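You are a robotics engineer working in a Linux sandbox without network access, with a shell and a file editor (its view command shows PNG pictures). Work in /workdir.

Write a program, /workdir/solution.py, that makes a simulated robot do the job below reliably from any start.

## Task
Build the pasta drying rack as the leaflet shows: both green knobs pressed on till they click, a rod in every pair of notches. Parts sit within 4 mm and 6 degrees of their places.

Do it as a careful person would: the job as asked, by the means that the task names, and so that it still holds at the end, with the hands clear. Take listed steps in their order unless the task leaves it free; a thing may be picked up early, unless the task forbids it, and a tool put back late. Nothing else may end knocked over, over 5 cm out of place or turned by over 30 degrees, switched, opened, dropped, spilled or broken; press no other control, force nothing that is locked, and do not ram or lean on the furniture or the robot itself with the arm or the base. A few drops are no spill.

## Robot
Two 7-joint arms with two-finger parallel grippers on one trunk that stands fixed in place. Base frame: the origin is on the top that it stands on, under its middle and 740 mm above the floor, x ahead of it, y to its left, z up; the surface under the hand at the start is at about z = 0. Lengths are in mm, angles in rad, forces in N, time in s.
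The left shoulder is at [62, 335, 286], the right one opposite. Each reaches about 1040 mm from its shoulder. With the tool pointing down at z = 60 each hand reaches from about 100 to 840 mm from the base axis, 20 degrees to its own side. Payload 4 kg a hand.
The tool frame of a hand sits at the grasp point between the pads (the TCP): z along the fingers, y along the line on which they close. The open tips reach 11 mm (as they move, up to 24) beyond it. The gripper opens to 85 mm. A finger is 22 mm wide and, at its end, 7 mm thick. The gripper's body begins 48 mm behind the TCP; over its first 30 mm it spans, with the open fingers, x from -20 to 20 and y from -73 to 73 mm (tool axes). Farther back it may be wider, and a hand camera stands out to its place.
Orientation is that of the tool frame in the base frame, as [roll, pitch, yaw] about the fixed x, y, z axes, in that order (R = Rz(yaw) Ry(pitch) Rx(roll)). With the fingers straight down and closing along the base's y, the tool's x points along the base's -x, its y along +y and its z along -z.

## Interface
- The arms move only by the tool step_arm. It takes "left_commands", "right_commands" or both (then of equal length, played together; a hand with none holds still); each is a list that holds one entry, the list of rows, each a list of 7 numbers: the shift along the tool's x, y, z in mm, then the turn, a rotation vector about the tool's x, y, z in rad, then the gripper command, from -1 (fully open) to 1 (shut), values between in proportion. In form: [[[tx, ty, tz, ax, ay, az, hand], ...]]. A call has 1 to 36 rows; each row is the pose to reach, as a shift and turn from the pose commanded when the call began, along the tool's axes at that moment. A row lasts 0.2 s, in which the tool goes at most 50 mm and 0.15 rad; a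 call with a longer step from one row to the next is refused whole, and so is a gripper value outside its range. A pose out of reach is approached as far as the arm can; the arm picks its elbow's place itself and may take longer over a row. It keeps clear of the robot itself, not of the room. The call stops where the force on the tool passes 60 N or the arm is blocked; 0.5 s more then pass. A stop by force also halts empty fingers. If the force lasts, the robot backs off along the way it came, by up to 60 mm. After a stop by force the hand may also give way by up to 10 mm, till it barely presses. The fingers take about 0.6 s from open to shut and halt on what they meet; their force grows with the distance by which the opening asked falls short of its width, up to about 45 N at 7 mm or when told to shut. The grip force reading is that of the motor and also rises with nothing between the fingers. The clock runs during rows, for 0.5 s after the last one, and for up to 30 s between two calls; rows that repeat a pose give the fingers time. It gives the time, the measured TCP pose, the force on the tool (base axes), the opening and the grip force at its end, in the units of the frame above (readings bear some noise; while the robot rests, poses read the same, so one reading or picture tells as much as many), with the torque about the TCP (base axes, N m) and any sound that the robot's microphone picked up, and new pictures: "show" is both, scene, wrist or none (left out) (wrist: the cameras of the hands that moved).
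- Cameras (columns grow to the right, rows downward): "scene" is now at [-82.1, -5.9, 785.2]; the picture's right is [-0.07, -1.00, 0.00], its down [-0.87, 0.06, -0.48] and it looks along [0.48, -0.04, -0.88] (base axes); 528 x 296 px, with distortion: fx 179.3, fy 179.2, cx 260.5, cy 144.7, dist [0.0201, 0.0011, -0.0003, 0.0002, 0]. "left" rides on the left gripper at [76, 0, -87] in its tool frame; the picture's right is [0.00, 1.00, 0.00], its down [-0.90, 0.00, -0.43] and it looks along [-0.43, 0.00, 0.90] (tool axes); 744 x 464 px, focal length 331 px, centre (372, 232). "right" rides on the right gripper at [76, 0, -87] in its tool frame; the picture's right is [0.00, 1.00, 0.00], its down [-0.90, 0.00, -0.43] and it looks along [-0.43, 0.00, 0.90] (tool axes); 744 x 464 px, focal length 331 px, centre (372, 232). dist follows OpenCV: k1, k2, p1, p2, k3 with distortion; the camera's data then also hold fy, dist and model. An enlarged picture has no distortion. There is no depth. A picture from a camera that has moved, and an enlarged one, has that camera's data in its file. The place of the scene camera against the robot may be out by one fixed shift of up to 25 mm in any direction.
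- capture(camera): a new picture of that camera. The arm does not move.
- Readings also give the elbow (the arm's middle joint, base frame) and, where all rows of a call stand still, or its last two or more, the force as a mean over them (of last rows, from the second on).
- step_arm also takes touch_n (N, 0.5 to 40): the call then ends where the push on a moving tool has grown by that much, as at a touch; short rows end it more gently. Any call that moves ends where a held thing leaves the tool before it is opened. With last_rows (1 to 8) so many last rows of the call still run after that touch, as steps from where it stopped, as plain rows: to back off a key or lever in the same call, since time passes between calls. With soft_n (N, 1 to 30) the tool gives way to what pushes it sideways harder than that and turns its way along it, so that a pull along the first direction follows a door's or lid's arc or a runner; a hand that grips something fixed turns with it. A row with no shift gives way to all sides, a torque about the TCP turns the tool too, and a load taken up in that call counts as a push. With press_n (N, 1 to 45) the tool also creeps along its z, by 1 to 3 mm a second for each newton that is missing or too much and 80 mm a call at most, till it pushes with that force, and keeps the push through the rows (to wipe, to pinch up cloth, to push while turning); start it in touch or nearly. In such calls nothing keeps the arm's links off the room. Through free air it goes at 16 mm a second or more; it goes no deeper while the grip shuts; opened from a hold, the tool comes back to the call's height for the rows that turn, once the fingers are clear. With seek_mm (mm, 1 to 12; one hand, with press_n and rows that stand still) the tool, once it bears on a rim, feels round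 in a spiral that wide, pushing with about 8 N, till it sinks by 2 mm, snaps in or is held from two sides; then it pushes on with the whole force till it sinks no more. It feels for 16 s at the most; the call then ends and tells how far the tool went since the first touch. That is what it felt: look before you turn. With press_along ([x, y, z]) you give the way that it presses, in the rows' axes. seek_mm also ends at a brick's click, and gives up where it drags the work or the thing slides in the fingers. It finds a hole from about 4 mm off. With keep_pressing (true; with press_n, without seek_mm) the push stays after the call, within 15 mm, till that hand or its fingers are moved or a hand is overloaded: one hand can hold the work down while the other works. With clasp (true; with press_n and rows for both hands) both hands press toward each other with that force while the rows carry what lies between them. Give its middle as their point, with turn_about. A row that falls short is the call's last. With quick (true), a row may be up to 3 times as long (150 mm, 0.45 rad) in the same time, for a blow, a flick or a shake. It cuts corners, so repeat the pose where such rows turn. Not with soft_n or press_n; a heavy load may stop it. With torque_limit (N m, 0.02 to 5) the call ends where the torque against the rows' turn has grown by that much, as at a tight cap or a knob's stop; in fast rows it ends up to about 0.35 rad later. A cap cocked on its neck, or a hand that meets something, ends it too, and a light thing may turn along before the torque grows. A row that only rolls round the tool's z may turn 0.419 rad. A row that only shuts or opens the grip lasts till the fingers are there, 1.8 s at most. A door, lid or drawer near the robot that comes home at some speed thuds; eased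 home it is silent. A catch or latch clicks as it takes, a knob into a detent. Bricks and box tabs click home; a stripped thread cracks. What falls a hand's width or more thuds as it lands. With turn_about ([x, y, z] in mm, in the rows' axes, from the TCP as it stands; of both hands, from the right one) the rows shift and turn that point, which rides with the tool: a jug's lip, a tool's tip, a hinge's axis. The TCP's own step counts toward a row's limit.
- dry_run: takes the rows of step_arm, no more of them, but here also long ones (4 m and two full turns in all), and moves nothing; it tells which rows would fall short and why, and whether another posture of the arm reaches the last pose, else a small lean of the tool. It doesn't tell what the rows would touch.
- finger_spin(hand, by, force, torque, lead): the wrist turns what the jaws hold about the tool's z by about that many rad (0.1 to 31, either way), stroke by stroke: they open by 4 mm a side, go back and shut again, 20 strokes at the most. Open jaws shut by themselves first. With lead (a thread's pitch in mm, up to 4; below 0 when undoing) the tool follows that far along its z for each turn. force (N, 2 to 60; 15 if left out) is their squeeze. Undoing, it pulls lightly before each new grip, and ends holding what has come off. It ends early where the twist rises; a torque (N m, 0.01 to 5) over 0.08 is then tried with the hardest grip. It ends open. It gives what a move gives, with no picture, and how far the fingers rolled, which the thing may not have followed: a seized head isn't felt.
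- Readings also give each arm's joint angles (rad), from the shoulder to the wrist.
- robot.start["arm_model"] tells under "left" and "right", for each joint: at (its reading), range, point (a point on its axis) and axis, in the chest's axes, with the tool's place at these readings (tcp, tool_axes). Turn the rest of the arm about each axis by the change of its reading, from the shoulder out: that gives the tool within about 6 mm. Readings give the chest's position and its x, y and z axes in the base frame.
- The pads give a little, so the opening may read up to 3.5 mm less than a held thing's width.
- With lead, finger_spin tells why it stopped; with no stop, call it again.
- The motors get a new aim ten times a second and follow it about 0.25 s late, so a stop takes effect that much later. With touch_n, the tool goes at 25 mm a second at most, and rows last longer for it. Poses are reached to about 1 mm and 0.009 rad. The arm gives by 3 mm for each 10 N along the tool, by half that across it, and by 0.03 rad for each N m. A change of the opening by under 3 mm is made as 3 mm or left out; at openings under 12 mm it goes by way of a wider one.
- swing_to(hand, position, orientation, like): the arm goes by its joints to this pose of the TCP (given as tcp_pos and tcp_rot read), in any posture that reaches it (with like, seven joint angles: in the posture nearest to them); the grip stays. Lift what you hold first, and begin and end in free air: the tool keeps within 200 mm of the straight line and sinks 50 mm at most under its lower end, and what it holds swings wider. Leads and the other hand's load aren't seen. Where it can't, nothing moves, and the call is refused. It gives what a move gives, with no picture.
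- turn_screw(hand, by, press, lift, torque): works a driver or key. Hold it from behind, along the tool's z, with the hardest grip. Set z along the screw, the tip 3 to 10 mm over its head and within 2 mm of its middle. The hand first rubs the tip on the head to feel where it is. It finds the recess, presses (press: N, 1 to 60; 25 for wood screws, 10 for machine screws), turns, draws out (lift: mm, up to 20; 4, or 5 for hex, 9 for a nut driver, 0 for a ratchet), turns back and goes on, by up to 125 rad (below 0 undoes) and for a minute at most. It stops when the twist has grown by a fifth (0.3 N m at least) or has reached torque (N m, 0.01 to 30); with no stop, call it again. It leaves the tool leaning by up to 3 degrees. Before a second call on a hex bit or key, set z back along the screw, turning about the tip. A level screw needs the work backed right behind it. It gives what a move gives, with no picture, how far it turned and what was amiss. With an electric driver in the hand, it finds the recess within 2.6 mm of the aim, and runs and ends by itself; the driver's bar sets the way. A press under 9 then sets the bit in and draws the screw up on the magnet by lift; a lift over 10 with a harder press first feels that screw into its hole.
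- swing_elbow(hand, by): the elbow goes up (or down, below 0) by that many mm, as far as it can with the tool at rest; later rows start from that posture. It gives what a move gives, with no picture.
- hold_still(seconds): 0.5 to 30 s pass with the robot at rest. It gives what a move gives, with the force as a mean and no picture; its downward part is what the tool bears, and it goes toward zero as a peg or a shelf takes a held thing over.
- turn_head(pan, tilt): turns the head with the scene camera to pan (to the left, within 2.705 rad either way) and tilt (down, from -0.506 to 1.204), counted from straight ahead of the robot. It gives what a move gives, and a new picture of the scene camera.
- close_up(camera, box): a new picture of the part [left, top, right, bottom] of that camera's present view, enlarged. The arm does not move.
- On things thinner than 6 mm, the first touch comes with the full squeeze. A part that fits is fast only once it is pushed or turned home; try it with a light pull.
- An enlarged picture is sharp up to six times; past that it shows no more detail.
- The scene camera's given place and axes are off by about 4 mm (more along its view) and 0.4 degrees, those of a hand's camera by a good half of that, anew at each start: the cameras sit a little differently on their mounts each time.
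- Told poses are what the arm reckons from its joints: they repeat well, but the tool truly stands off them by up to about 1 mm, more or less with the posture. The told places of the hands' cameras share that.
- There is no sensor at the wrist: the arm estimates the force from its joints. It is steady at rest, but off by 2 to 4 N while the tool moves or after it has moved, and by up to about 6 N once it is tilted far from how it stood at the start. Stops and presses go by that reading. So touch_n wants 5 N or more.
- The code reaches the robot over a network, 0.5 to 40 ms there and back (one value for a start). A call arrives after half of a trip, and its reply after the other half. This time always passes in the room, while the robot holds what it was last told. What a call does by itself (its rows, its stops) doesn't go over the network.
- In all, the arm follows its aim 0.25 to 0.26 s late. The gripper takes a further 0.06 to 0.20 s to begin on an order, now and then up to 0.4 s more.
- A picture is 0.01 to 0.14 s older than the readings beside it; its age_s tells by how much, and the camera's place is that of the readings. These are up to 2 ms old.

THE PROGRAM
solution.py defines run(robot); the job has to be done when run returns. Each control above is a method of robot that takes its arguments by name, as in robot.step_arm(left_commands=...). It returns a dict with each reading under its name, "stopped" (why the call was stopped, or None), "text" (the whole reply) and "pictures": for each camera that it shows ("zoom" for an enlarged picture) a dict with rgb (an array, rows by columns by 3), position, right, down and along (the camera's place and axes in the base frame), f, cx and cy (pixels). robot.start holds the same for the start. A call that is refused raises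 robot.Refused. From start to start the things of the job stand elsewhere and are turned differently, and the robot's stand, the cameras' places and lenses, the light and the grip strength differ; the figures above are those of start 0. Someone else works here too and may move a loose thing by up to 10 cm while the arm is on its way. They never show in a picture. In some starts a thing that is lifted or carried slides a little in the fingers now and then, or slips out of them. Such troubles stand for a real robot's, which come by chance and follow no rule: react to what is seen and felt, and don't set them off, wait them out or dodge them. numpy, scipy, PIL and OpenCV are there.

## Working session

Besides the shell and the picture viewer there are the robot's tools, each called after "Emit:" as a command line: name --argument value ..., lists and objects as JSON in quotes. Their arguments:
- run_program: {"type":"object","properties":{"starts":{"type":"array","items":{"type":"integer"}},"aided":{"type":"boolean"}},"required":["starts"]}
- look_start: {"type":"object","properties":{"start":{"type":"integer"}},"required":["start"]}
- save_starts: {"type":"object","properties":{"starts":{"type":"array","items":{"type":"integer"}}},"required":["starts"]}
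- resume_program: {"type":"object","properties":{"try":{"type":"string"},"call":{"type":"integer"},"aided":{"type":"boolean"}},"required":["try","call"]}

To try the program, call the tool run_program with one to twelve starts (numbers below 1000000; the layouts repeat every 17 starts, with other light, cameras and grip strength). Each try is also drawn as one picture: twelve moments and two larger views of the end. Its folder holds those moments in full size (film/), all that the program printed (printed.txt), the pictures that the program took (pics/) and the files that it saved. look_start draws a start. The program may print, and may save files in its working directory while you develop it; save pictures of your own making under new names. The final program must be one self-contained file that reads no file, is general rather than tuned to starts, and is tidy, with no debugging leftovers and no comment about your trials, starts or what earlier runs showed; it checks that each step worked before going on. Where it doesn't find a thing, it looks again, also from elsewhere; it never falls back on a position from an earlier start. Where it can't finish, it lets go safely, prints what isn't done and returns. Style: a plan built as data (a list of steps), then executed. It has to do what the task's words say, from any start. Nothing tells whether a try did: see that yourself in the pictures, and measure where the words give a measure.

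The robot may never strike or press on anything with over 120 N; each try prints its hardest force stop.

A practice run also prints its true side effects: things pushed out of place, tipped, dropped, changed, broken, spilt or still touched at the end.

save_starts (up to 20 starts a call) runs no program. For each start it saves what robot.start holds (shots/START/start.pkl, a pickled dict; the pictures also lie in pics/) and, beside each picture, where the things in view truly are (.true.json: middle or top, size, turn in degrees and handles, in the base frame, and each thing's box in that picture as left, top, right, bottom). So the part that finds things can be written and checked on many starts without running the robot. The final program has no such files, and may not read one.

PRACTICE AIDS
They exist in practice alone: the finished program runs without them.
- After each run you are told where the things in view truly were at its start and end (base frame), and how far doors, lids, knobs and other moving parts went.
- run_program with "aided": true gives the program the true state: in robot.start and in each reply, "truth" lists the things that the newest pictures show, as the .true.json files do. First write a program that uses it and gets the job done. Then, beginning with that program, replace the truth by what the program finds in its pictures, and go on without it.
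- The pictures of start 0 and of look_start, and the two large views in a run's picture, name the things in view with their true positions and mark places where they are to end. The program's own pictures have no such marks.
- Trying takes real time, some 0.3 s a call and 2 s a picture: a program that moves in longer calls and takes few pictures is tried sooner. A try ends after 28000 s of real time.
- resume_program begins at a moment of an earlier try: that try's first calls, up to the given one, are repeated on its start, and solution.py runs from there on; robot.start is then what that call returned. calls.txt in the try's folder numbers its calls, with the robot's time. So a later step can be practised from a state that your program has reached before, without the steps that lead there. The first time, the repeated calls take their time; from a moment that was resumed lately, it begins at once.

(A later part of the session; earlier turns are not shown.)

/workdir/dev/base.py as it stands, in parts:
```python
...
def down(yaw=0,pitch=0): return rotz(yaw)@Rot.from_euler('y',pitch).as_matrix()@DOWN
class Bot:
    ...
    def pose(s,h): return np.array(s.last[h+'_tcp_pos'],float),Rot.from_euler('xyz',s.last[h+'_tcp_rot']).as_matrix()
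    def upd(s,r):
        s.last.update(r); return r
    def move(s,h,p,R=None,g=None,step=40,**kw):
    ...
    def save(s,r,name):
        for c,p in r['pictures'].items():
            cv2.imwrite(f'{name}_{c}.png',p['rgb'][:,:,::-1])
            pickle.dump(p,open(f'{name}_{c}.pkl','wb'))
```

```bash
cd /workdir/runs/002_start0; ls . pics film; cat calls.txt | cut -c1-200; python3 -c "
import cv2,numpy as np
ims=[cv2.imread(f'leafz{i}_zoom.png') for i in range(6)]
W=np.vstack([np.hstack(ims[:3]),np.hstack(ims[3:])])[::-1,::-1]
cv2.imwrite('/workdir/pics/leaf.png',W)
"
```

```text
.:
arms_left.pkl
arms_left.png
base_left.pkl
base_left.png
calls.txt
film
film.png
leaf_left.pkl
leaf_left.png
leafs0_zoom.pkl
leafs0_zoom.png
leafs1_zoom.pkl
leafs1_zoom.png
leafs2_zoom.pkl
leafs2_zoom.png
leafs3_zoom.pkl
leafs3_zoom.png
leafs_zoom.pkl
leafs_zoom.png
leafz0_zoom.pkl
leafz0_zoom.png
leafz1_zoom.pkl
leafz1_zoom.png
leafz2_zoom.pkl
leafz2_zoom.png
leafz3_zoom.pkl
leafz3_zoom.png
leafz4_zoom.pkl
leafz4_zoom.png
leafz5_zoom.pkl
leafz5_zoom.png
pics
posts2_left.pkl
posts2_left.png
posts_left.pkl
posts_left.png
printed.txt
rods_right.pkl
rods_right.png
solution.py

film:
00_0s.png
01_0s.png
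02_5s.png
03_5s.png
04_5s.png
05_11s.png
06_11s.png
07_16s.png
08_16s.png
09_16s.png
10_18s.png
11_18s.png

pics:
000_left.json
000_left.png
000_right.json
000_right.png
000_scene.json
000_scene.png
002_left.json
002_left.png
003_zoom.json
003_zoom.png
004_zoom.json
004_zoom.png
005_zoom.json
005_zoom.png
006_zoom.json
006_zoom.png
007_zoom.json
007_zoom.png
008_zoom.json
008_zoom.png
011_zoom.json
011_zoom.png
012_zoom.json
012_zoom.png
013_zoom.json
013_zoom.png
014_zoom.json
014_zoom.png
015_zoom.json
015_zoom.png
016_left.json
016_left.png
019_left.json
019_left.png
020_left.json
020_left.png
021_left.json
021_left.png
023_right.json
023_right.png
1 1.5 s step_arm
2 3.0 s step_arm
3 3.0 s close_up
4 3.1 s close_up
5 3.1 s close_up
6 3.2 s close_up
7 3.2 s close_up
8 3.2 s close_up
9 5.2 s step_arm
10 5.2 s close_up
11 5.2 s close_up
12 5.2 s close_up
13 5.3 s close_up
14 5.3 s close_up
15 8.2 s step_arm
16 10.7 s step_arm
17 12.0 s step_arm
18 14.5 s step_arm
19 16.1 s step_arm
20 17.6 s step_arm
```

View /workdir/pics/leaf.png

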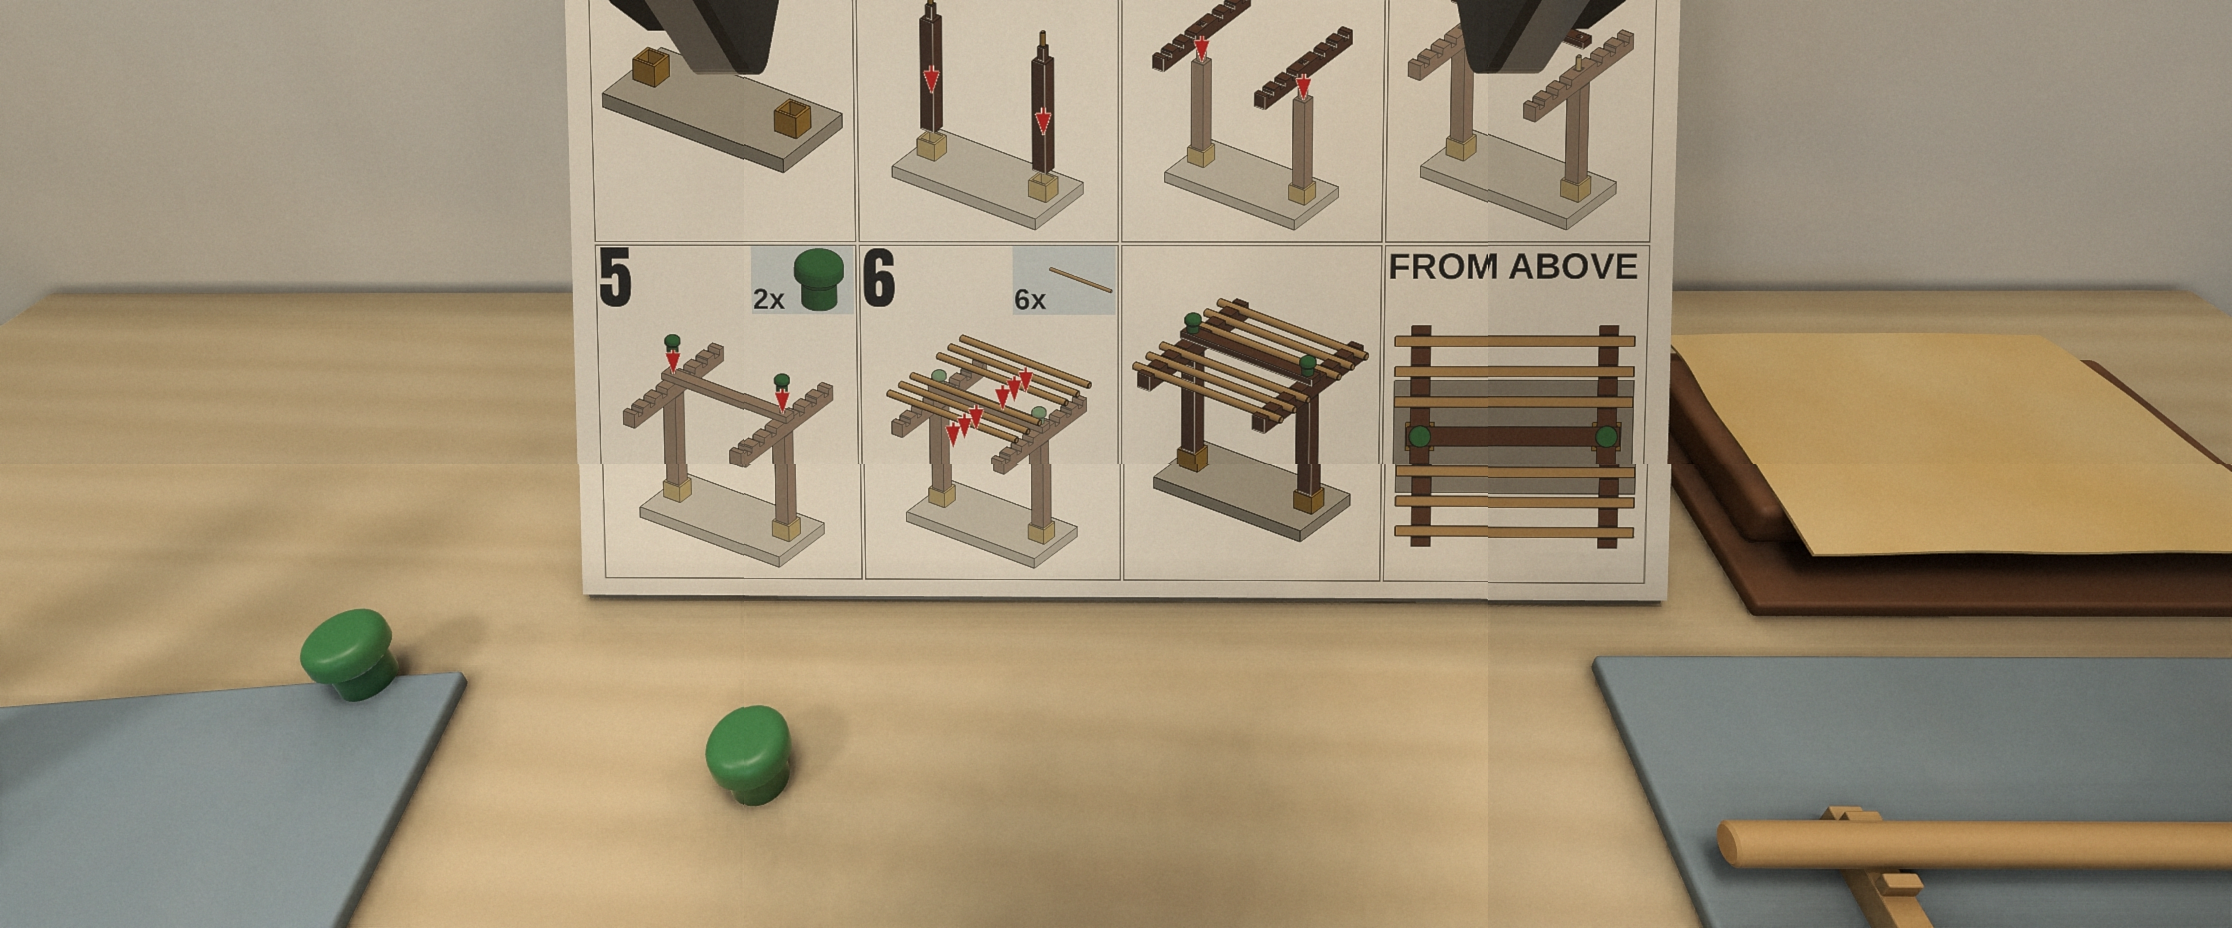

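View /workdir/runs/002_start0/leafs_zoom.png

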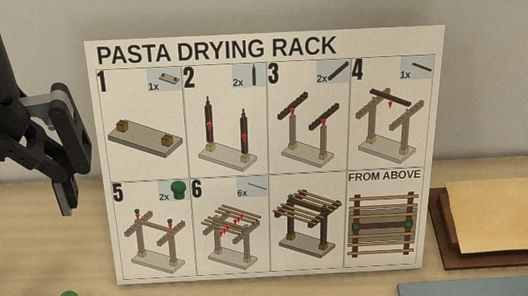

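View /workdir/runs/002_start0/base_left.png

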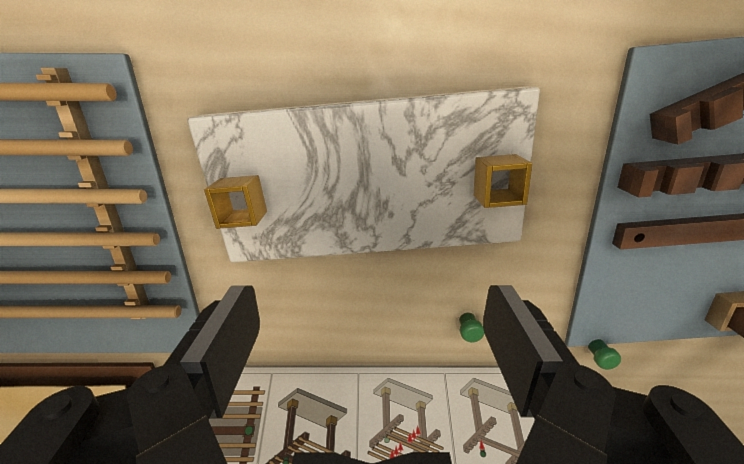

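View /workdir/runs/002_start0/arms_left.png

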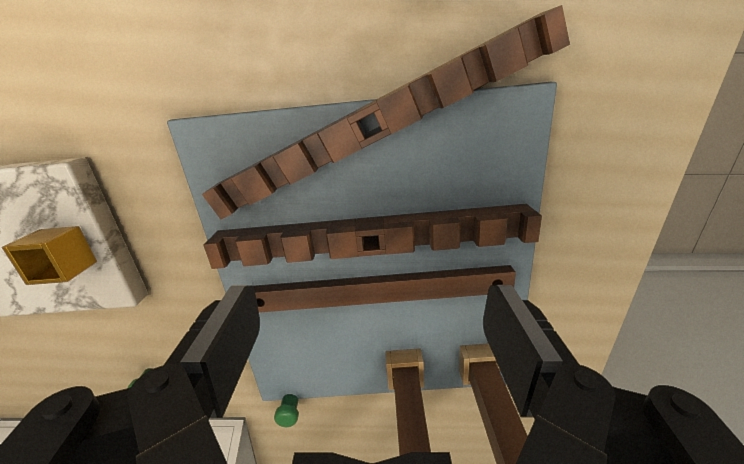

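View /workdir/runs/002_start0/posts_left.png

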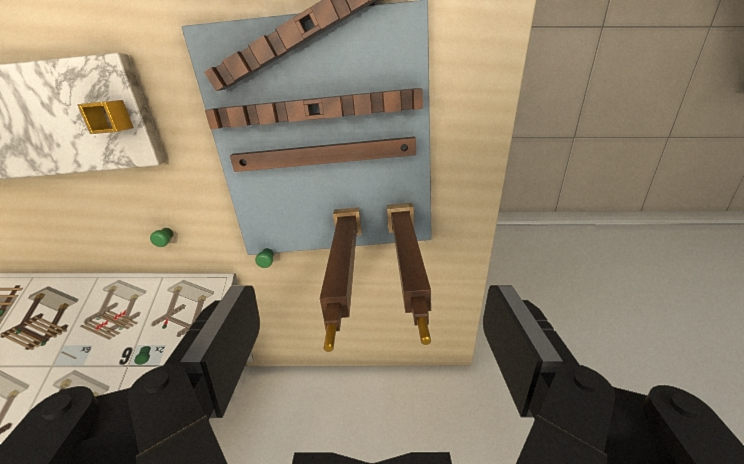

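View /workdir/runs/002_start0/posts2_left.png

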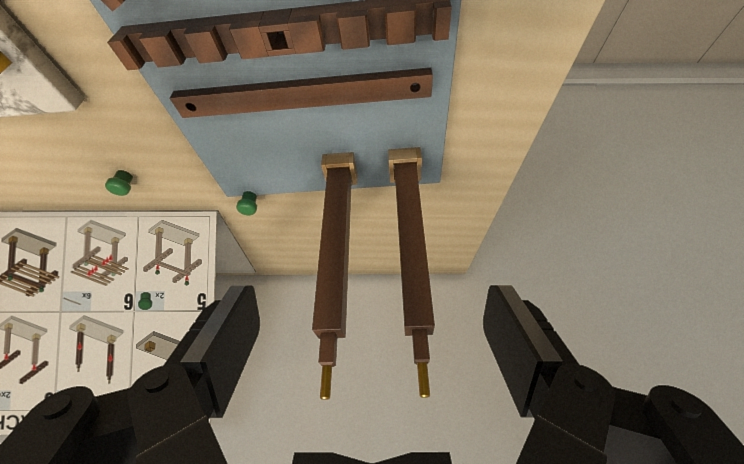

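View /workdir/runs/002_start0/rods_right.png

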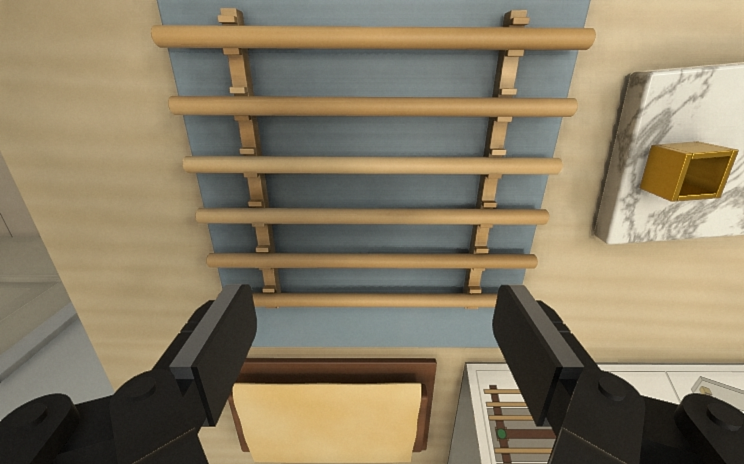

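View /workdir/runs/002_start0/film.png

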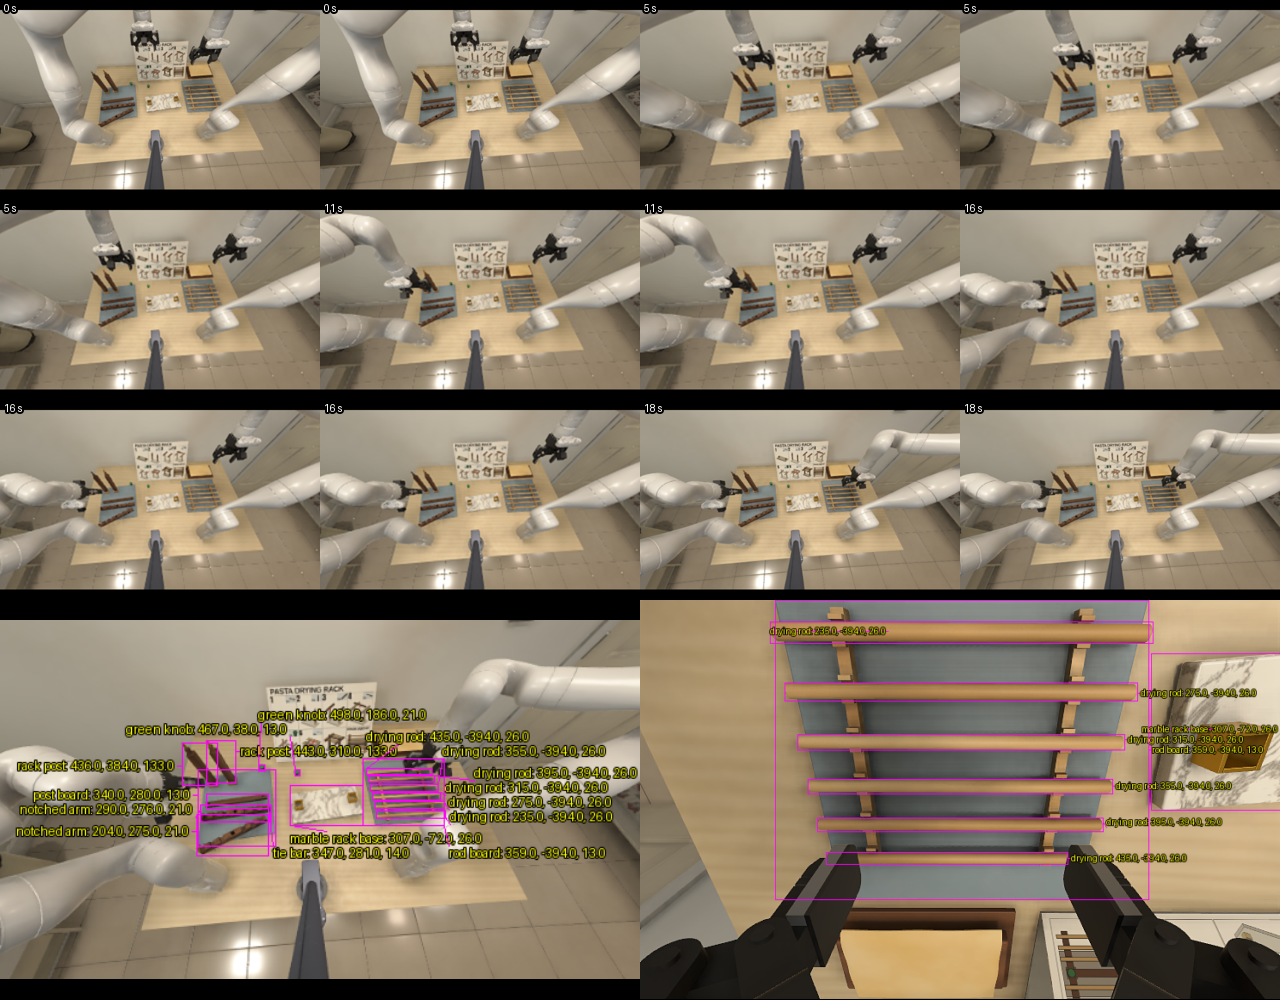

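```bash
cd /workdir; cat >> dev/base.py <<'EOF'
    def look(s,h,target,dist,yaw,elev,name,zooms=()):
        # camera axis through target; elev = angle of the view from the vertical
        R=down(yaw,-(elev-0.4463))
        al=R@np.array([-0.4317,0,0.902]); c=np.array(target)-dist*al
        p=c-R@np.array([76,0,-87.])
        s.move(h,p,R); s.upd(s.r.hold_still(seconds=1.0))
        r=s.r.capture(camera=h); s.save(r,name)
        print(name,np.round(p),s.last[h+'_tcp_pos'],s.last[h+'_tcp_rot'],s.last[h+'_joint angles'])
        for i,(P,z) in enumerate(zooms):
            c=r['pictures'][h]; d=np.array(P)-c['position']
            u=c['cx']+c['f']*d@c['right']/(d@c['along']); v=c['cy']+c['f']*d@c['down']/(d@c['along'])
            w,hh=372/z,232/z
            u=min(max(u,w),744-w); v=min(max(v,hh),464-hh)
            s.save(s.r.close_up(camera=h,box=[float(u-w),float(v-hh),float(u+w),float(v+hh)]),f'{name}_z{i}')
EOF
cat dev/base.py > solution.py; cat >> solution.py <<'EOF'
def run(robot):
    b=Bot(robot)
    b.move('right',[368,-500,353])
    S1=[316,-177,52];S2=[298,33,52]
    b.look('left',[307,-72,30],280,0,0.2,'b0',[(S1,6),(S2,6)])
    b.look('left',[307,-72,30],280,-1.5,0.45,'b1',[(S1,6),(S2,6)])
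    b.look('left',[307,-72,30],280,-3.0,0.2,'b2',[(S1,6),(S2,6)])
    b.look('left',[307,-72,30],280,-1.5,0.45,'b1b')
    b.look('left',S2,190,-0.7,0.0,'b3',[(S2,6)])
    b.look('left',S2,190,-0.7,0.9,'b4',[(S2,5)])
    b.look('left',[467,38,13],200,0,1.0,'k0',[([467,38,13],6)])
    b.look('left',[467,38,13],200,0,0.3,'k1',[([467,38,13],6)])
    b.move('left',[330,100,300],down())
    b.look('left',[443,310,200],250,0.8,1.45,'p0',[([443,310,225],4),([443,310,40],3)])
    b.move('left',[300,150,360],down())
    b.look('left',[443,310,230],200,0,0.5,'p1',[([443,310,230],5)])
    b.move('left',[290,276,360],down())
    b.look('left',[290,276,30],260,0,0.0,'a0',[([290,276,34],5),([297,196,34],4),([283,356,34],4),([356,176,20],6)])
    b.move('left',[290,276,330],down())
    b.look('left',[290,276,30],260,0,0.6,'a1',[([290,276,34],5),([297,196,34],4),([283,356,34],4),([356,176,20],6)])
    b.move('left',[290,176,330],down())
    b.move('left',[290,50,250],down(0,0))
    for g in [-1,-0.5,0,0.3,0.5,0.7,1]:
        r=b.move('left',b.pose('left')[0],g=g); b.upd(robot.hold_still(seconds=1.0)); r=robot.capture(camera='left'); b.save(r,f'g{g}'); print(g,b.last['left_width'],b.last['left_grip_force'])
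    r=robot.dry_run(left_commands=[[[0,0,100,0,0,0,0],[86,225,230,0,0,0,0],[86,225,100,0,0,3,0]]]); print(r)
EOF
```

```text
(no output)
```

Emit:
run_program --starts '[0]'

```text
start 0: the program ran to its end; ended at 72 s after 86 calls; force stops 0; side effects: none; picture: runs/003_start0/film.png
truly, at the start (base frame, mm): marble rack base middle [307.0, -72.0, 26.0], turned -85.0 degrees; rack post middle [436.0, 384.0, 133.0], turned -85.0 degrees; notched arm middle [204.0, 275.0, 21.0], turned -154.0 degrees; rack post middle [443.0, 310.0, 133.0], turned -85.0 degrees; notched arm middle [290.0, 276.0, 21.0], turned 5.0 degrees; tie bar middle [347.0, 281.0, 14.0], turned -85.0 degrees; drying rod middle [235.0, -394.0, 26.0], turned 180.0 degrees; drying rod middle [275.0, -394.0, 26.0], turned 180.0 degrees; drying rod middle [315.0, -394.0, 26.0], turned 180.0 degrees; drying rod middle [355.0, -394.0, 26.0], turned 180.0 degrees; drying rod middle [395.0, -394.0, 26.0], turned 180.0 degrees; drying rod middle [435.0, -394.0, 26.0], turned 180.0 degrees; green knob middle [467.0, 38.0, 13.0], turned 34.0 degrees; green knob middle [498.0, 186.0, 21.0], turned 74.0 degrees; drying rack leaflet middle [631.0, -83.0, 133.0], turned -90.0 degrees; rod board middle [359.0, -394.0, 13.0], turned -90.0 degrees
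truly, at the end (base frame, mm): marble rack base middle [307.0, -72.0, 26.0], turned -85.0 degrees; rack post middle [436.0, 384.0, 133.0], turned -85.0 degrees; notched arm middle [204.0, 275.0, 21.0], turned -154.0 degrees; rack post middle [443.0, 310.0, 133.0], turned -85.0 degrees; notched arm middle [290.0, 276.0, 21.0], turned 5.0 degrees; tie bar middle [347.0, 281.0, 14.0], turned -85.0 degrees; drying rod middle [235.0, -394.0, 26.0], turned 180.0 degrees; drying rod middle [275.0, -394.0, 26.0], turned 180.0 degrees; drying rod middle [315.0, -394.0, 26.0], turned 180.0 degrees; drying rod middle [355.0, -394.0, 26.0], turned 180.0 degrees; drying rod middle [395.0, -394.0, 26.0], turned 180.0 degrees; drying rod middle [435.0, -394.0, 26.0], turned 180.0 degrees; green knob middle [498.0, 186.0, 21.0], turned 74.0 degrees; post board middle [340.0, 280.0, 13.0], turned -85.0 degrees; rod board middle [359.0, -394.0, 13.0], turned -90.0 degrees; drying rack leaflet middle [631.0, -83.0, 133.0], turned -90.0 degrees
b0 [304. -72. 202.] [303.9, -72.0, 201.4] [3.138, -0.243, -3.137] [0.62, 0.632, -0.476, 1.428, 0.07, 1.267, 2.079]
b1 [304. -27. 195.] [303.9, -26.8, 195.4] [-3.136, 0.007, 1.638] [0.267, 0.684, -1.143, 1.705, 0.661, 1.19, 3.061]
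b2 [310. -72. 202.] [305.6, -43.6, 196.4] [3.096, -0.086, 1.082] [0.41, 1.36, -1.988, 1.648, 1.351, 2.049, 3.065]
b1b [304. -27. 195.] [303.5, -26.3, 195.7] [3.138, 0.003, 1.646] [0.243, 1.206, -1.824, 1.707, 1.173, 1.754, 2.604]
b3 [322.  13. 131.] [321.4, 13.2, 131.2] [-3.136, -0.449, 2.435] [0.255, 1.241, -1.435, 1.412, 0.86, 1.759, 2.194]
b4 [266.  60. 125.] [265.6, 60.2, 124.9] [-3.14, 0.454, 2.447] [0.089, 0.78, -1.496, 2.515, 1.604, 1.049, 1.136]
k0 [409.  38.  87.] [409.3, 38.4, 87.6] [3.14, 0.557, 3.14] [0.276, 0.942, -1.133, 2.159, 1.662, 1.278, 0.763]
k1 [470.  38. 107.] [470.6, 37.4, 106.6] [-3.14, -0.145, 3.142] [-0.005, 1.183, -1.354, 1.417, 1.007, 1.464, 1.819]
p0 [350. 214. 247.] [349.7, 213.6, 248.0] [3.136, 1.005, -2.353] [0.532, 0.572, -0.96, 2.18, 1.028, 1.71, 0.253]
p1 [428. 310. 323.] [427.0, 310.8, 322.6] [3.136, 0.053, -3.14] [-0.843, 0.871, -1.937, 1.669, 0.867, 1.759, 2.103]
a0 [321. 276. 179.] [320.1, 275.0, 178.5] [-3.135, -0.45, 3.136] [-0.668, 1.096, -1.614, 1.881, 0.684, 1.632, 1.955]
a1 [232. 276. 170.] [233.5, 275.4, 171.2] [3.138, 0.147, -3.14] [-1.14, 0.565, -2.084, 2.529, 0.761, 0.981, 1.681]
-1 85.2 0.0
-0.5 64.3 0.1
0 42.4 0.1
0.3 29.2 0.1
0.5 21.1 0.1
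0.7 12.4 0.0
1 0.0 32.9
{'stopped': None, 'text': 'left hand would fall short: row 2, 3 (row 2: joint 4 at its end (1 is at the shoulder); short by 91.0 mm and 0.0 rad; no clear posture reaches the last pose from here; it does with the tool turned by [0.262, 0.035, 0.0] rad about the base axes)', 'left hand would fall short': 'row 2, 3 (row 2: joint 4 at its end (1 is at the shoulder); short by 91.0 mm and 0.0 rad; no clear posture reaches the last pose from here; it does with the tool turned by [0.262, 0.035, 0.0] rad about the base axes)', 'pictures': {}}
```

```bash
cd /workdir; cat > dev/mont.py <<'EOF'
import cv2,numpy as np,sys
def mont(files,out,cols=3,scale=1.0):
    ims=[cv2.imread(f) if isinstance(f,str) else f for f in files]
    h=max(i.shape[0] for i in ims); w=max(i.shape[1] for i in ims)
    rows=(len(ims)+cols-1)//cols
    W=np.zeros((h*rows,w*cols,3),np.uint8)
    for k,i in enumerate(ims): W[h*(k//cols):h*(k//cols)+i.shape[0],w*(k%cols):w*(k%cols)+i.shape[1]]=i
    if scale!=1: W=cv2.resize(W,None,fx=scale,fy=scale,interpolation=cv2.INTER_AREA)
    cv2.imwrite(out,W)
if __name__=='__main__':
    mont(sys.argv[4:],sys.argv[1],int(sys.argv[2]),float(sys.argv[3]))
EOF
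cd runs/003_start0; python3 ../../dev/mont.py ../../pics/a.png 3 0.8 b0_z1_zoom.png b3_z0_zoom.png b4_z0_zoom.png k0_z0_zoom.png p0_z0_zoom.png p1_z0_zoom.png a0_z0_zoom.png a1_z1_zoom.png a0_z3_zoom.png; python3 ../../dev/mont.py ../../pics/b.png 3 0.7 g-1_left.png g0_left.png g0.5_left.png g0.7_left.png g1_left.png p0_z1_zoom.png
```

```text
(no output)
```

View /workdir/pics/a.png

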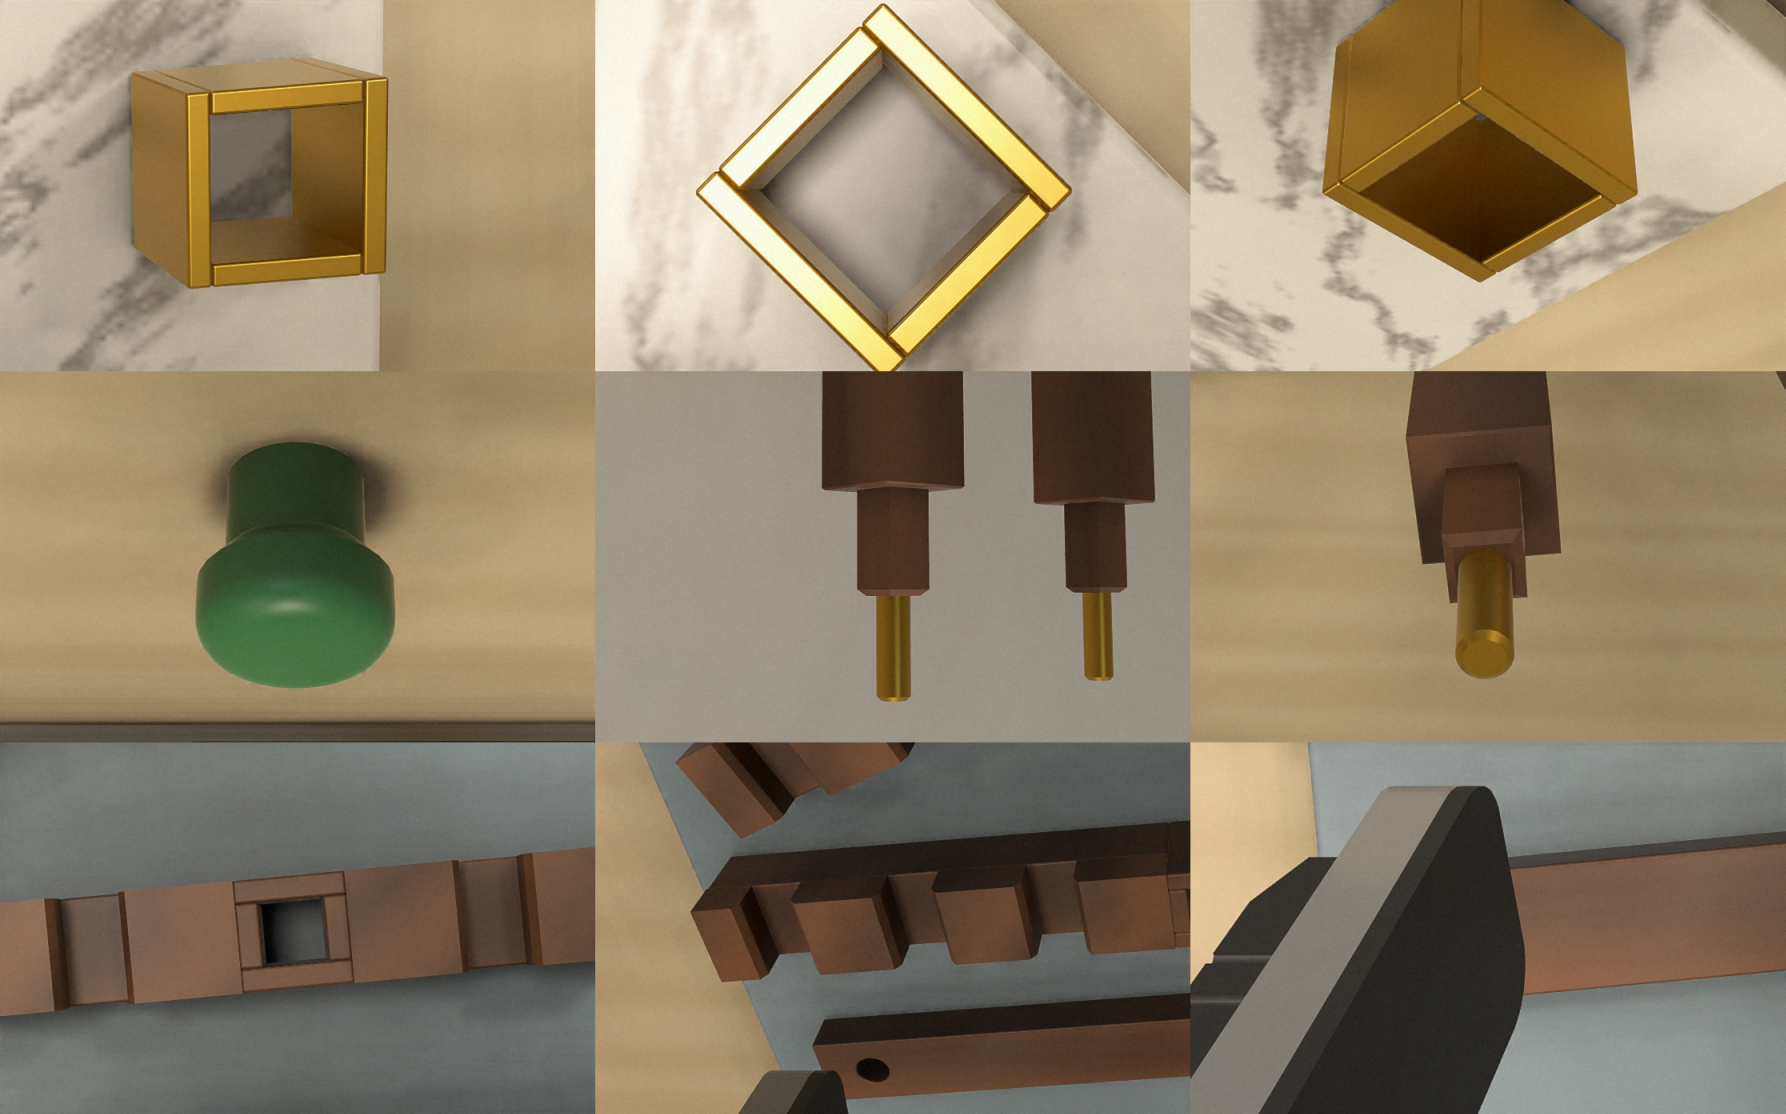

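View /workdir/pics/b.png

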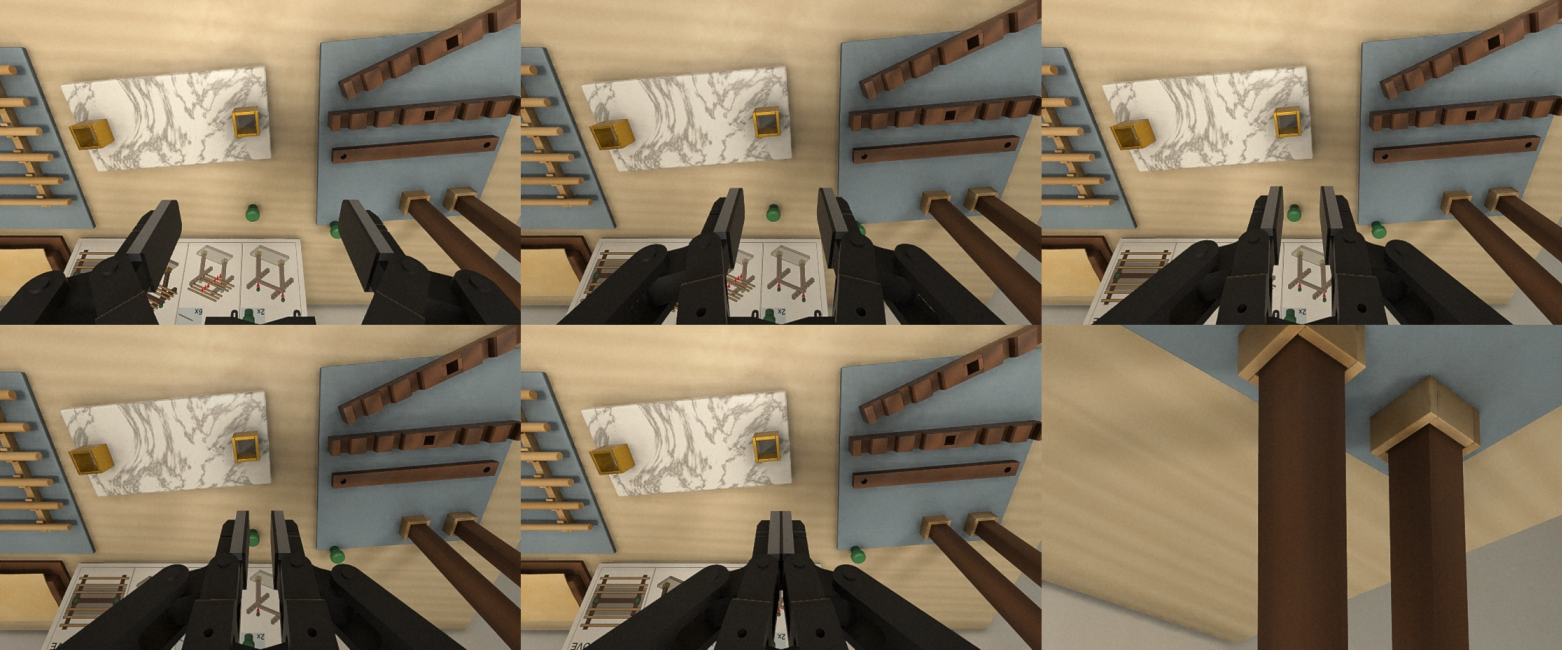

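```bash
cd /workdir; cat > dev/meas.py <<'EOF'
import numpy as np, cv2, pickle, glob
from scipy.spatial.transform import Rotation as Rot
from scipy.optimize import least_squares
def T_(p=(0,0,0),r=(0,0,0)):
    T=np.eye(4); T[:3,:3]=Rot.from_rotvec(r).as_matrix(); T[:3,3]=p; return T
def app(T,P): return P@T[:3,:3].T+T[:3,3]
class V:
    def __init__(s,f):
        p=pickle.load(open(f,'rb')); s.name=f.split('/')[-1][:-4]
        s.rgb=p['rgb']; s.img=cv2.GaussianBlur(p['rgb'].astype(np.float32),(0,0),0.8)
        R=np.array([p['right'],p['down'],p['along']]).T; s.T=np.eye(4); s.T[:3,:3]=Rot.from_matrix(R).as_matrix(); s.T[:3,3]=p['position']
        s.f,s.cx,s.cy=p['f'],p['cx'],p['cy']; s.grp=s.name.split('_')[0]
    def proj(s,P,M,off=0.5):
        Q=app(np.linalg.inv(s.T@M),P); return np.c_[s.cx-off+s.f*Q[:,0]/Q[:,2],s.cy-off+s.f*Q[:,1]/Q[:,2]]
    def ray(s,uv,M=np.eye(4)):
        T=s.T@M; d=T[:3,:3]@np.array([(uv[0]+.5-s.cx)/s.f,(uv[1]+.5-s.cy)/s.f,1]); return T[:3,3],d
def boxE(lo,hi):
    E=[]
    for a in range(3):
        b,c=(a+1)%3,(a+2)%3
        for u in (lo[b],hi[b]):
            for v in (lo[c],hi[c]):
                p=np.zeros(3);q=np.zeros(3);p[a]=lo[a];q[a]=hi[a];p[b]=q[b]=u;p[c]=q[c]=v;E.append((p,q))
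    return E
def sq(x,y,z,h): 
    c=[np.array([x+a*h,y+b*h,z]) for a,b in((1,1),(-1,1),(-1,-1),(1,-1))]; return [(c[i],c[(i+1)%4]) for i in range(4)]
def circ(x,y,z,r,n=16):
    c=[np.array([x+r*np.cos(a),y+r*np.sin(a),z]) for a in np.arange(n)*2*np.pi/n]; return [(c[i],c[(i+1)%n]) for i in range(n)]
def base(d):
    E=boxE([-135,-65,0],[135,65,d['slab']]); S=[([-135,-65,0],[135,65,d['slab']])]
    for s in(-1,1):
        x=s*d['sp']; h=d['so']/2;i=d['si']/2
        E+=boxE([x-h,-h,d['slab']],[x+h,h,52])+sq(x,0,52,i)+sq(x,0,d['slab'],i)
        S+=[([x-h,-h,0],[x-i,h,52]),([x+i,-h,0],[x+h,h,52]),([x-h,-h,0],[x+h,-i,52]),([x-h,i,0],[x+h,h,52])]
    return E,S
def post(d):
    t=d['ten']/2
    E=[e for e in boxE([-12,-12,25],[12,12,d['sh']]) if max(e[0][2],e[1][2])>30]+boxE([-t,-t,d['sh']],[t,t,d['tt']])+circ(0,0,d['pt'],d['pin']/2)
    return E,[([-12,-12,0],[12,12,d['sh']]),([-t,-t,0],[t,t,d['tt']]),([-2.6,-2.6,0],[2.6,2.6,d['pt']])]
def arm(d):
    xs=[s*(d['n0']+k*d['dn']) for s in(-1,1) for k in range(3)]; xs.sort()
    pr=[(-128,0),(-128,26)]; w=d['nw']/2; W=d['nW']/2
    for x in xs: pr+=[(x-W,26),(x-w,26-d['nc']),(x-w,d['nz']),(x+w,d['nz']),(x+w,26-d['nc']),(x+W,26)]
    pr+=[(128,26),(128,0)]; E=[]
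    for i,(x,z) in enumerate(pr):
        X,Z=pr[(i+1)%len(pr)]
        for y in(-11,11): E.append((np.array([x,y,z]),np.array([X,y,Z])))
        E.append((np.array([x,-11,z]),np.array([x,11,z])))
    E+=sq(0,0,26,d['ah']/2)
    b=[-128]+[v for x in xs for v in(x-W,x+W)]+[128]
    return E,[([-128,-11,0],[128,11,d['nz']])]+[([b[i],-11,0],[b[i+1],11,26]) for i in range(0,len(b),2)]
def bar(d):
    return boxE([-120,-11,0],[120,11,12])+circ(d['bs'],0,12,d['bh']/2)+circ(-d['bs'],0,12,d['bh']/2),[([-120,-11,0],[120,11,12])]
def vis(P,c,S):
    ok=np.ones(len(P),bool); D=c-P
    for lo,hi in S:
        with np.errstate(all='ignore'):
            a=(np.array(lo)+.1-P)/D;b=(np.array(hi)-.1-P)/D
        t0=np.minimum(a,b).max(1);t1=np.maximum(a,b).min(1); ok&=~((t0<t1)&(t1>0))
    return ok
def search(v,uv,n,R):
    s=np.arange(-R-1,R+1.01,.5); t=np.c_[-n[:,1],n[:,0]]; pr=0
    for k in(-2,0,2):
        X=(uv+k*t)[:,None,:]+s[None,:,None]*n[:,None,:]; pr=pr+cv2.remap(v.img,X[...,0].astype('f4'),X[...,1].astype('f4'),cv2.INTER_LINEAR,borderMode=cv2.BORDER_REPLICATE)/3
    g=np.linalg.norm(pr[:,2:]-pr[:,:-2],axis=2); s=s[1:-1]
    pk=np.zeros_like(g,bool); pk[:,1:-1]=(g[:,1:-1]>=g[:,2:])&(g[:,1:-1]>g[:,:-2])
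    sc=np.where(pk,np.sqrt(g)*np.exp(-.5*(s/(R*.6))**2),0); k=np.clip(sc.argmax(1),1,len(s)-2); i=np.arange(len(g))
    a,b,c=g[i,k-1],g[i,k],g[i,k+1]; o=s[k]+.5*np.clip(.5*(a-c)/np.minimum(a-2*b+c,-1e-6),-1,1)
    return o,np.where(sc[i,k]>0,b,0)
if __name__=='__main__':
    views=[V(f) for f in sorted(glob.glob('runs/003_start0/[abp]*.pkl')) if 'b2' not in f]
    d0=dict(slab=20,sp=105,so=32,si=25,ten=12,sh=196,tt=220,pt=248,pin=7,n0=42,dn=36,nw=14,nW=17,nc=2,nz=16,ah=13,bs=105,bh=8)
    keys=list(d0); r=np.radians
    bodies=[(base,[307,-72,0,0,0,r(-85)],'b'),(post,[443,310,8,0,0,r(-85)],'p'),(arm,[290,276,8,0,0,r(95)],'a'),(bar,[347,281,8,0,0,r(-85)],'a')]
    grps=sorted({v.grp for v in views})
    x=np.r_[[d0[k] for k in keys],np.zeros(6*len(bodies)),np.zeros(6),np.zeros(6*len(grps))]
    sig=np.r_[np.full(len(keys),3.),np.tile([1,1,.3,.002,.002,.01],len(bodies)),[2,2,2,.005,.005,.005],np.tile([.5,.5,.5,.001,.001,.001],len(grps))]; x0=x.copy()
    def unpack(x):
        d=dict(zip(keys,x)); k=len(keys); Ts=[]
        for _,p,_ in bodies: Ts.append(T_(p[:3],p[3:])@T_(x[k:k+3],x[k+3:k+6])); k+=6
        M=T_(x[k:k+3],x[k+3:k+6]); k+=6
        return d,Ts,{g:M@T_(x[k+6*i:k+6*i+3],x[k+6*i+3:k+6*i+6]) for i,g in enumerate(grps)}
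    for it,Rr in enumerate([4,3,3,2,2,1.5,1.2,1,1,.8,.6,.6]):
        d,Ts,Ms=unpack(x); obs=[]
        for bi,(fn,_,tag) in enumerate(bodies):
            E,S=fn(d); E=np.array(E,float)
            for v in views:
                if v.name[0]!=tag or (it<2 and 'zoom' in v.name): continue
                M=Ms[v.grp]; A=v.proj(app(Ts[bi],E[:,0]),M);B=v.proj(app(Ts[bi],E[:,1]),M)
                n=np.clip((np.linalg.norm(A-B,axis=1)/8).astype(int),1,300); idx=np.repeat(np.arange(len(E)),n); fr=np.concatenate([(np.arange(k)+.5)/k for k in n])
                P=E[idx,0]*(1-fr[:,None])+E[idx,1]*fr[:,None]; uv=v.proj(app(Ts[bi],P),M); t=(B-A)[idx]; t/=np.linalg.norm(t,axis=1)[:,None]+1e-9
                ok=(uv>6).all(1)&(uv<[738,458]).all(1)&vis(P,app(np.linalg.inv(Ts[bi]),(v.T@M)[:3,3][None])[0],S)
                if ok.sum()<3: continue
                idx,fr,uv,t=idx[ok],fr[ok],uv[ok],t[ok]; nn=np.c_[-t[:,1],t[:,0]]
                o,g=search(v,uv,nn,max(2,round(Rr*v.f/250))); ok=g>3
                obs.append((bi,v,idx[ok],fr[ok],(uv+o[:,None]*nn)[ok],nn[ok],uv))
        def res(x):
            d,Ts,Ms=unpack(x); Es=[np.array(fn(d)[0],float) for fn,_,_ in bodies]; out=[]
            for bi,v,idx,fr,q,nn,_ in obs:
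                E=Es[bi];P=E[idx,0]*(1-fr[:,None])+E[idx,1]*fr[:,None]
                e=((v.proj(app(Ts[bi],P),Ms[v.grp])-q)*nn).sum(1)/(.5*(v.f/331)**.5*max(1,Rr/1.5))
                out.append(np.sign(e)*np.sqrt(np.log1p(e*e))*.5)
            return np.concatenate(out+[(x-x0)/sig])
        x=least_squares(res,x,x_scale=sig,max_nfev=6).x
    d,Ts,Ms=unpack(x); print({k:round(float(v),2) for k,v in d.items()}); k=len(keys)
    np.set_printoptions(precision=4,suppress=True); print(x[k:].reshape(-1,6),grps)
    pickle.dump((d,Ts,Ms),open('dev/meas.pkl','wb'))
    for v in views:
        im=v.rgb[:,:,::-1].copy()
        for o in obs:
            if o[1] is v:
                for p in o[6]: cv2.circle(im,(int(p[0]*16),int(p[1]*16)),16,(0,255,0),-1,shift=4)
        cv2.imwrite(f'pics/ov_{v.name}.png',im)
EOF
time python3 dev/meas.py; cd pics; python3 ../dev/mont.py a.png 3 0.8 ov_b0_z1_zoom.png ov_b3_z0_zoom.png ov_b4_z0_zoom.png ov_b1_left.png ov_p0_z0_zoom.png ov_p1_z0_zoom.png ov_a0_z0_zoom.png ov_a1_z1_zoom.png ov_a0_z2_zoom.png
```

```text
{'slab': 19.8, 'sp': 105.02, 'so': 32.15, 'si': 25.73, 'ten': 12.04, 'sh': 200.32, 'tt': 224.04, 'pt': 248.59, 'pin': 8.12, 'n0': 40.04, 'dn': 35.06, 'nw': 12.81, 'nW': 15.74, 'nc': 2.19, 'nz': 15.69, 'ah': 13.22, 'bs': 105.19, 'bh': 9.52}
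[[ 0.1952 -0.3776 -0.1503  0.0009 -0.0019 -0.0024]
 [-0.0664 -0.6628  0.0896 -0.0014 -0.0005  0.002 ]
 [-0.0871 -0.1062  0.3624 -0.0025  0.0005  0.003 ]
 [-0.0746  0.2566 -0.2605 -0.0018 -0.0002  0.0034]
 [ 0.4936 -0.4328 -2.6311  0.0013 -0.      0.002 ]
 [ 0.1478 -0.224   0.254  -0.0009  0.0004  0.0008]
 [-0.1522  0.0953  0.0987  0.0011  0.0002 -0.0006]
 [-0.1235  0.2233  0.8354 -0.0005 -0.0002  0.0003]
 [ 0.0592  0.5612 -0.341   0.0005  0.0003 -0.0003]
 [-0.006   0.1911 -0.3469 -0.0003 -0.0001  0.0001]
 [ 0.1052 -0.0485 -0.6605 -0.0006 -0.0003  0.0001]
 [ 0.0743 -0.6961 -0.2075  0.0012 -0.0002 -0.0004]
 [-0.1442 -0.0885  0.0494 -0.     -0.0001  0.    ]
 [ 0.0702 -0.0411  0.1539 -0.0004  0.0001  0.0001]] ['a0', 'a1', 'b0', 'b1', 'b1b', 'b3', 'b4', 'p0', 'p1']
real	0m19.178s
user	0m29.363s
sys	0m0.343s
```

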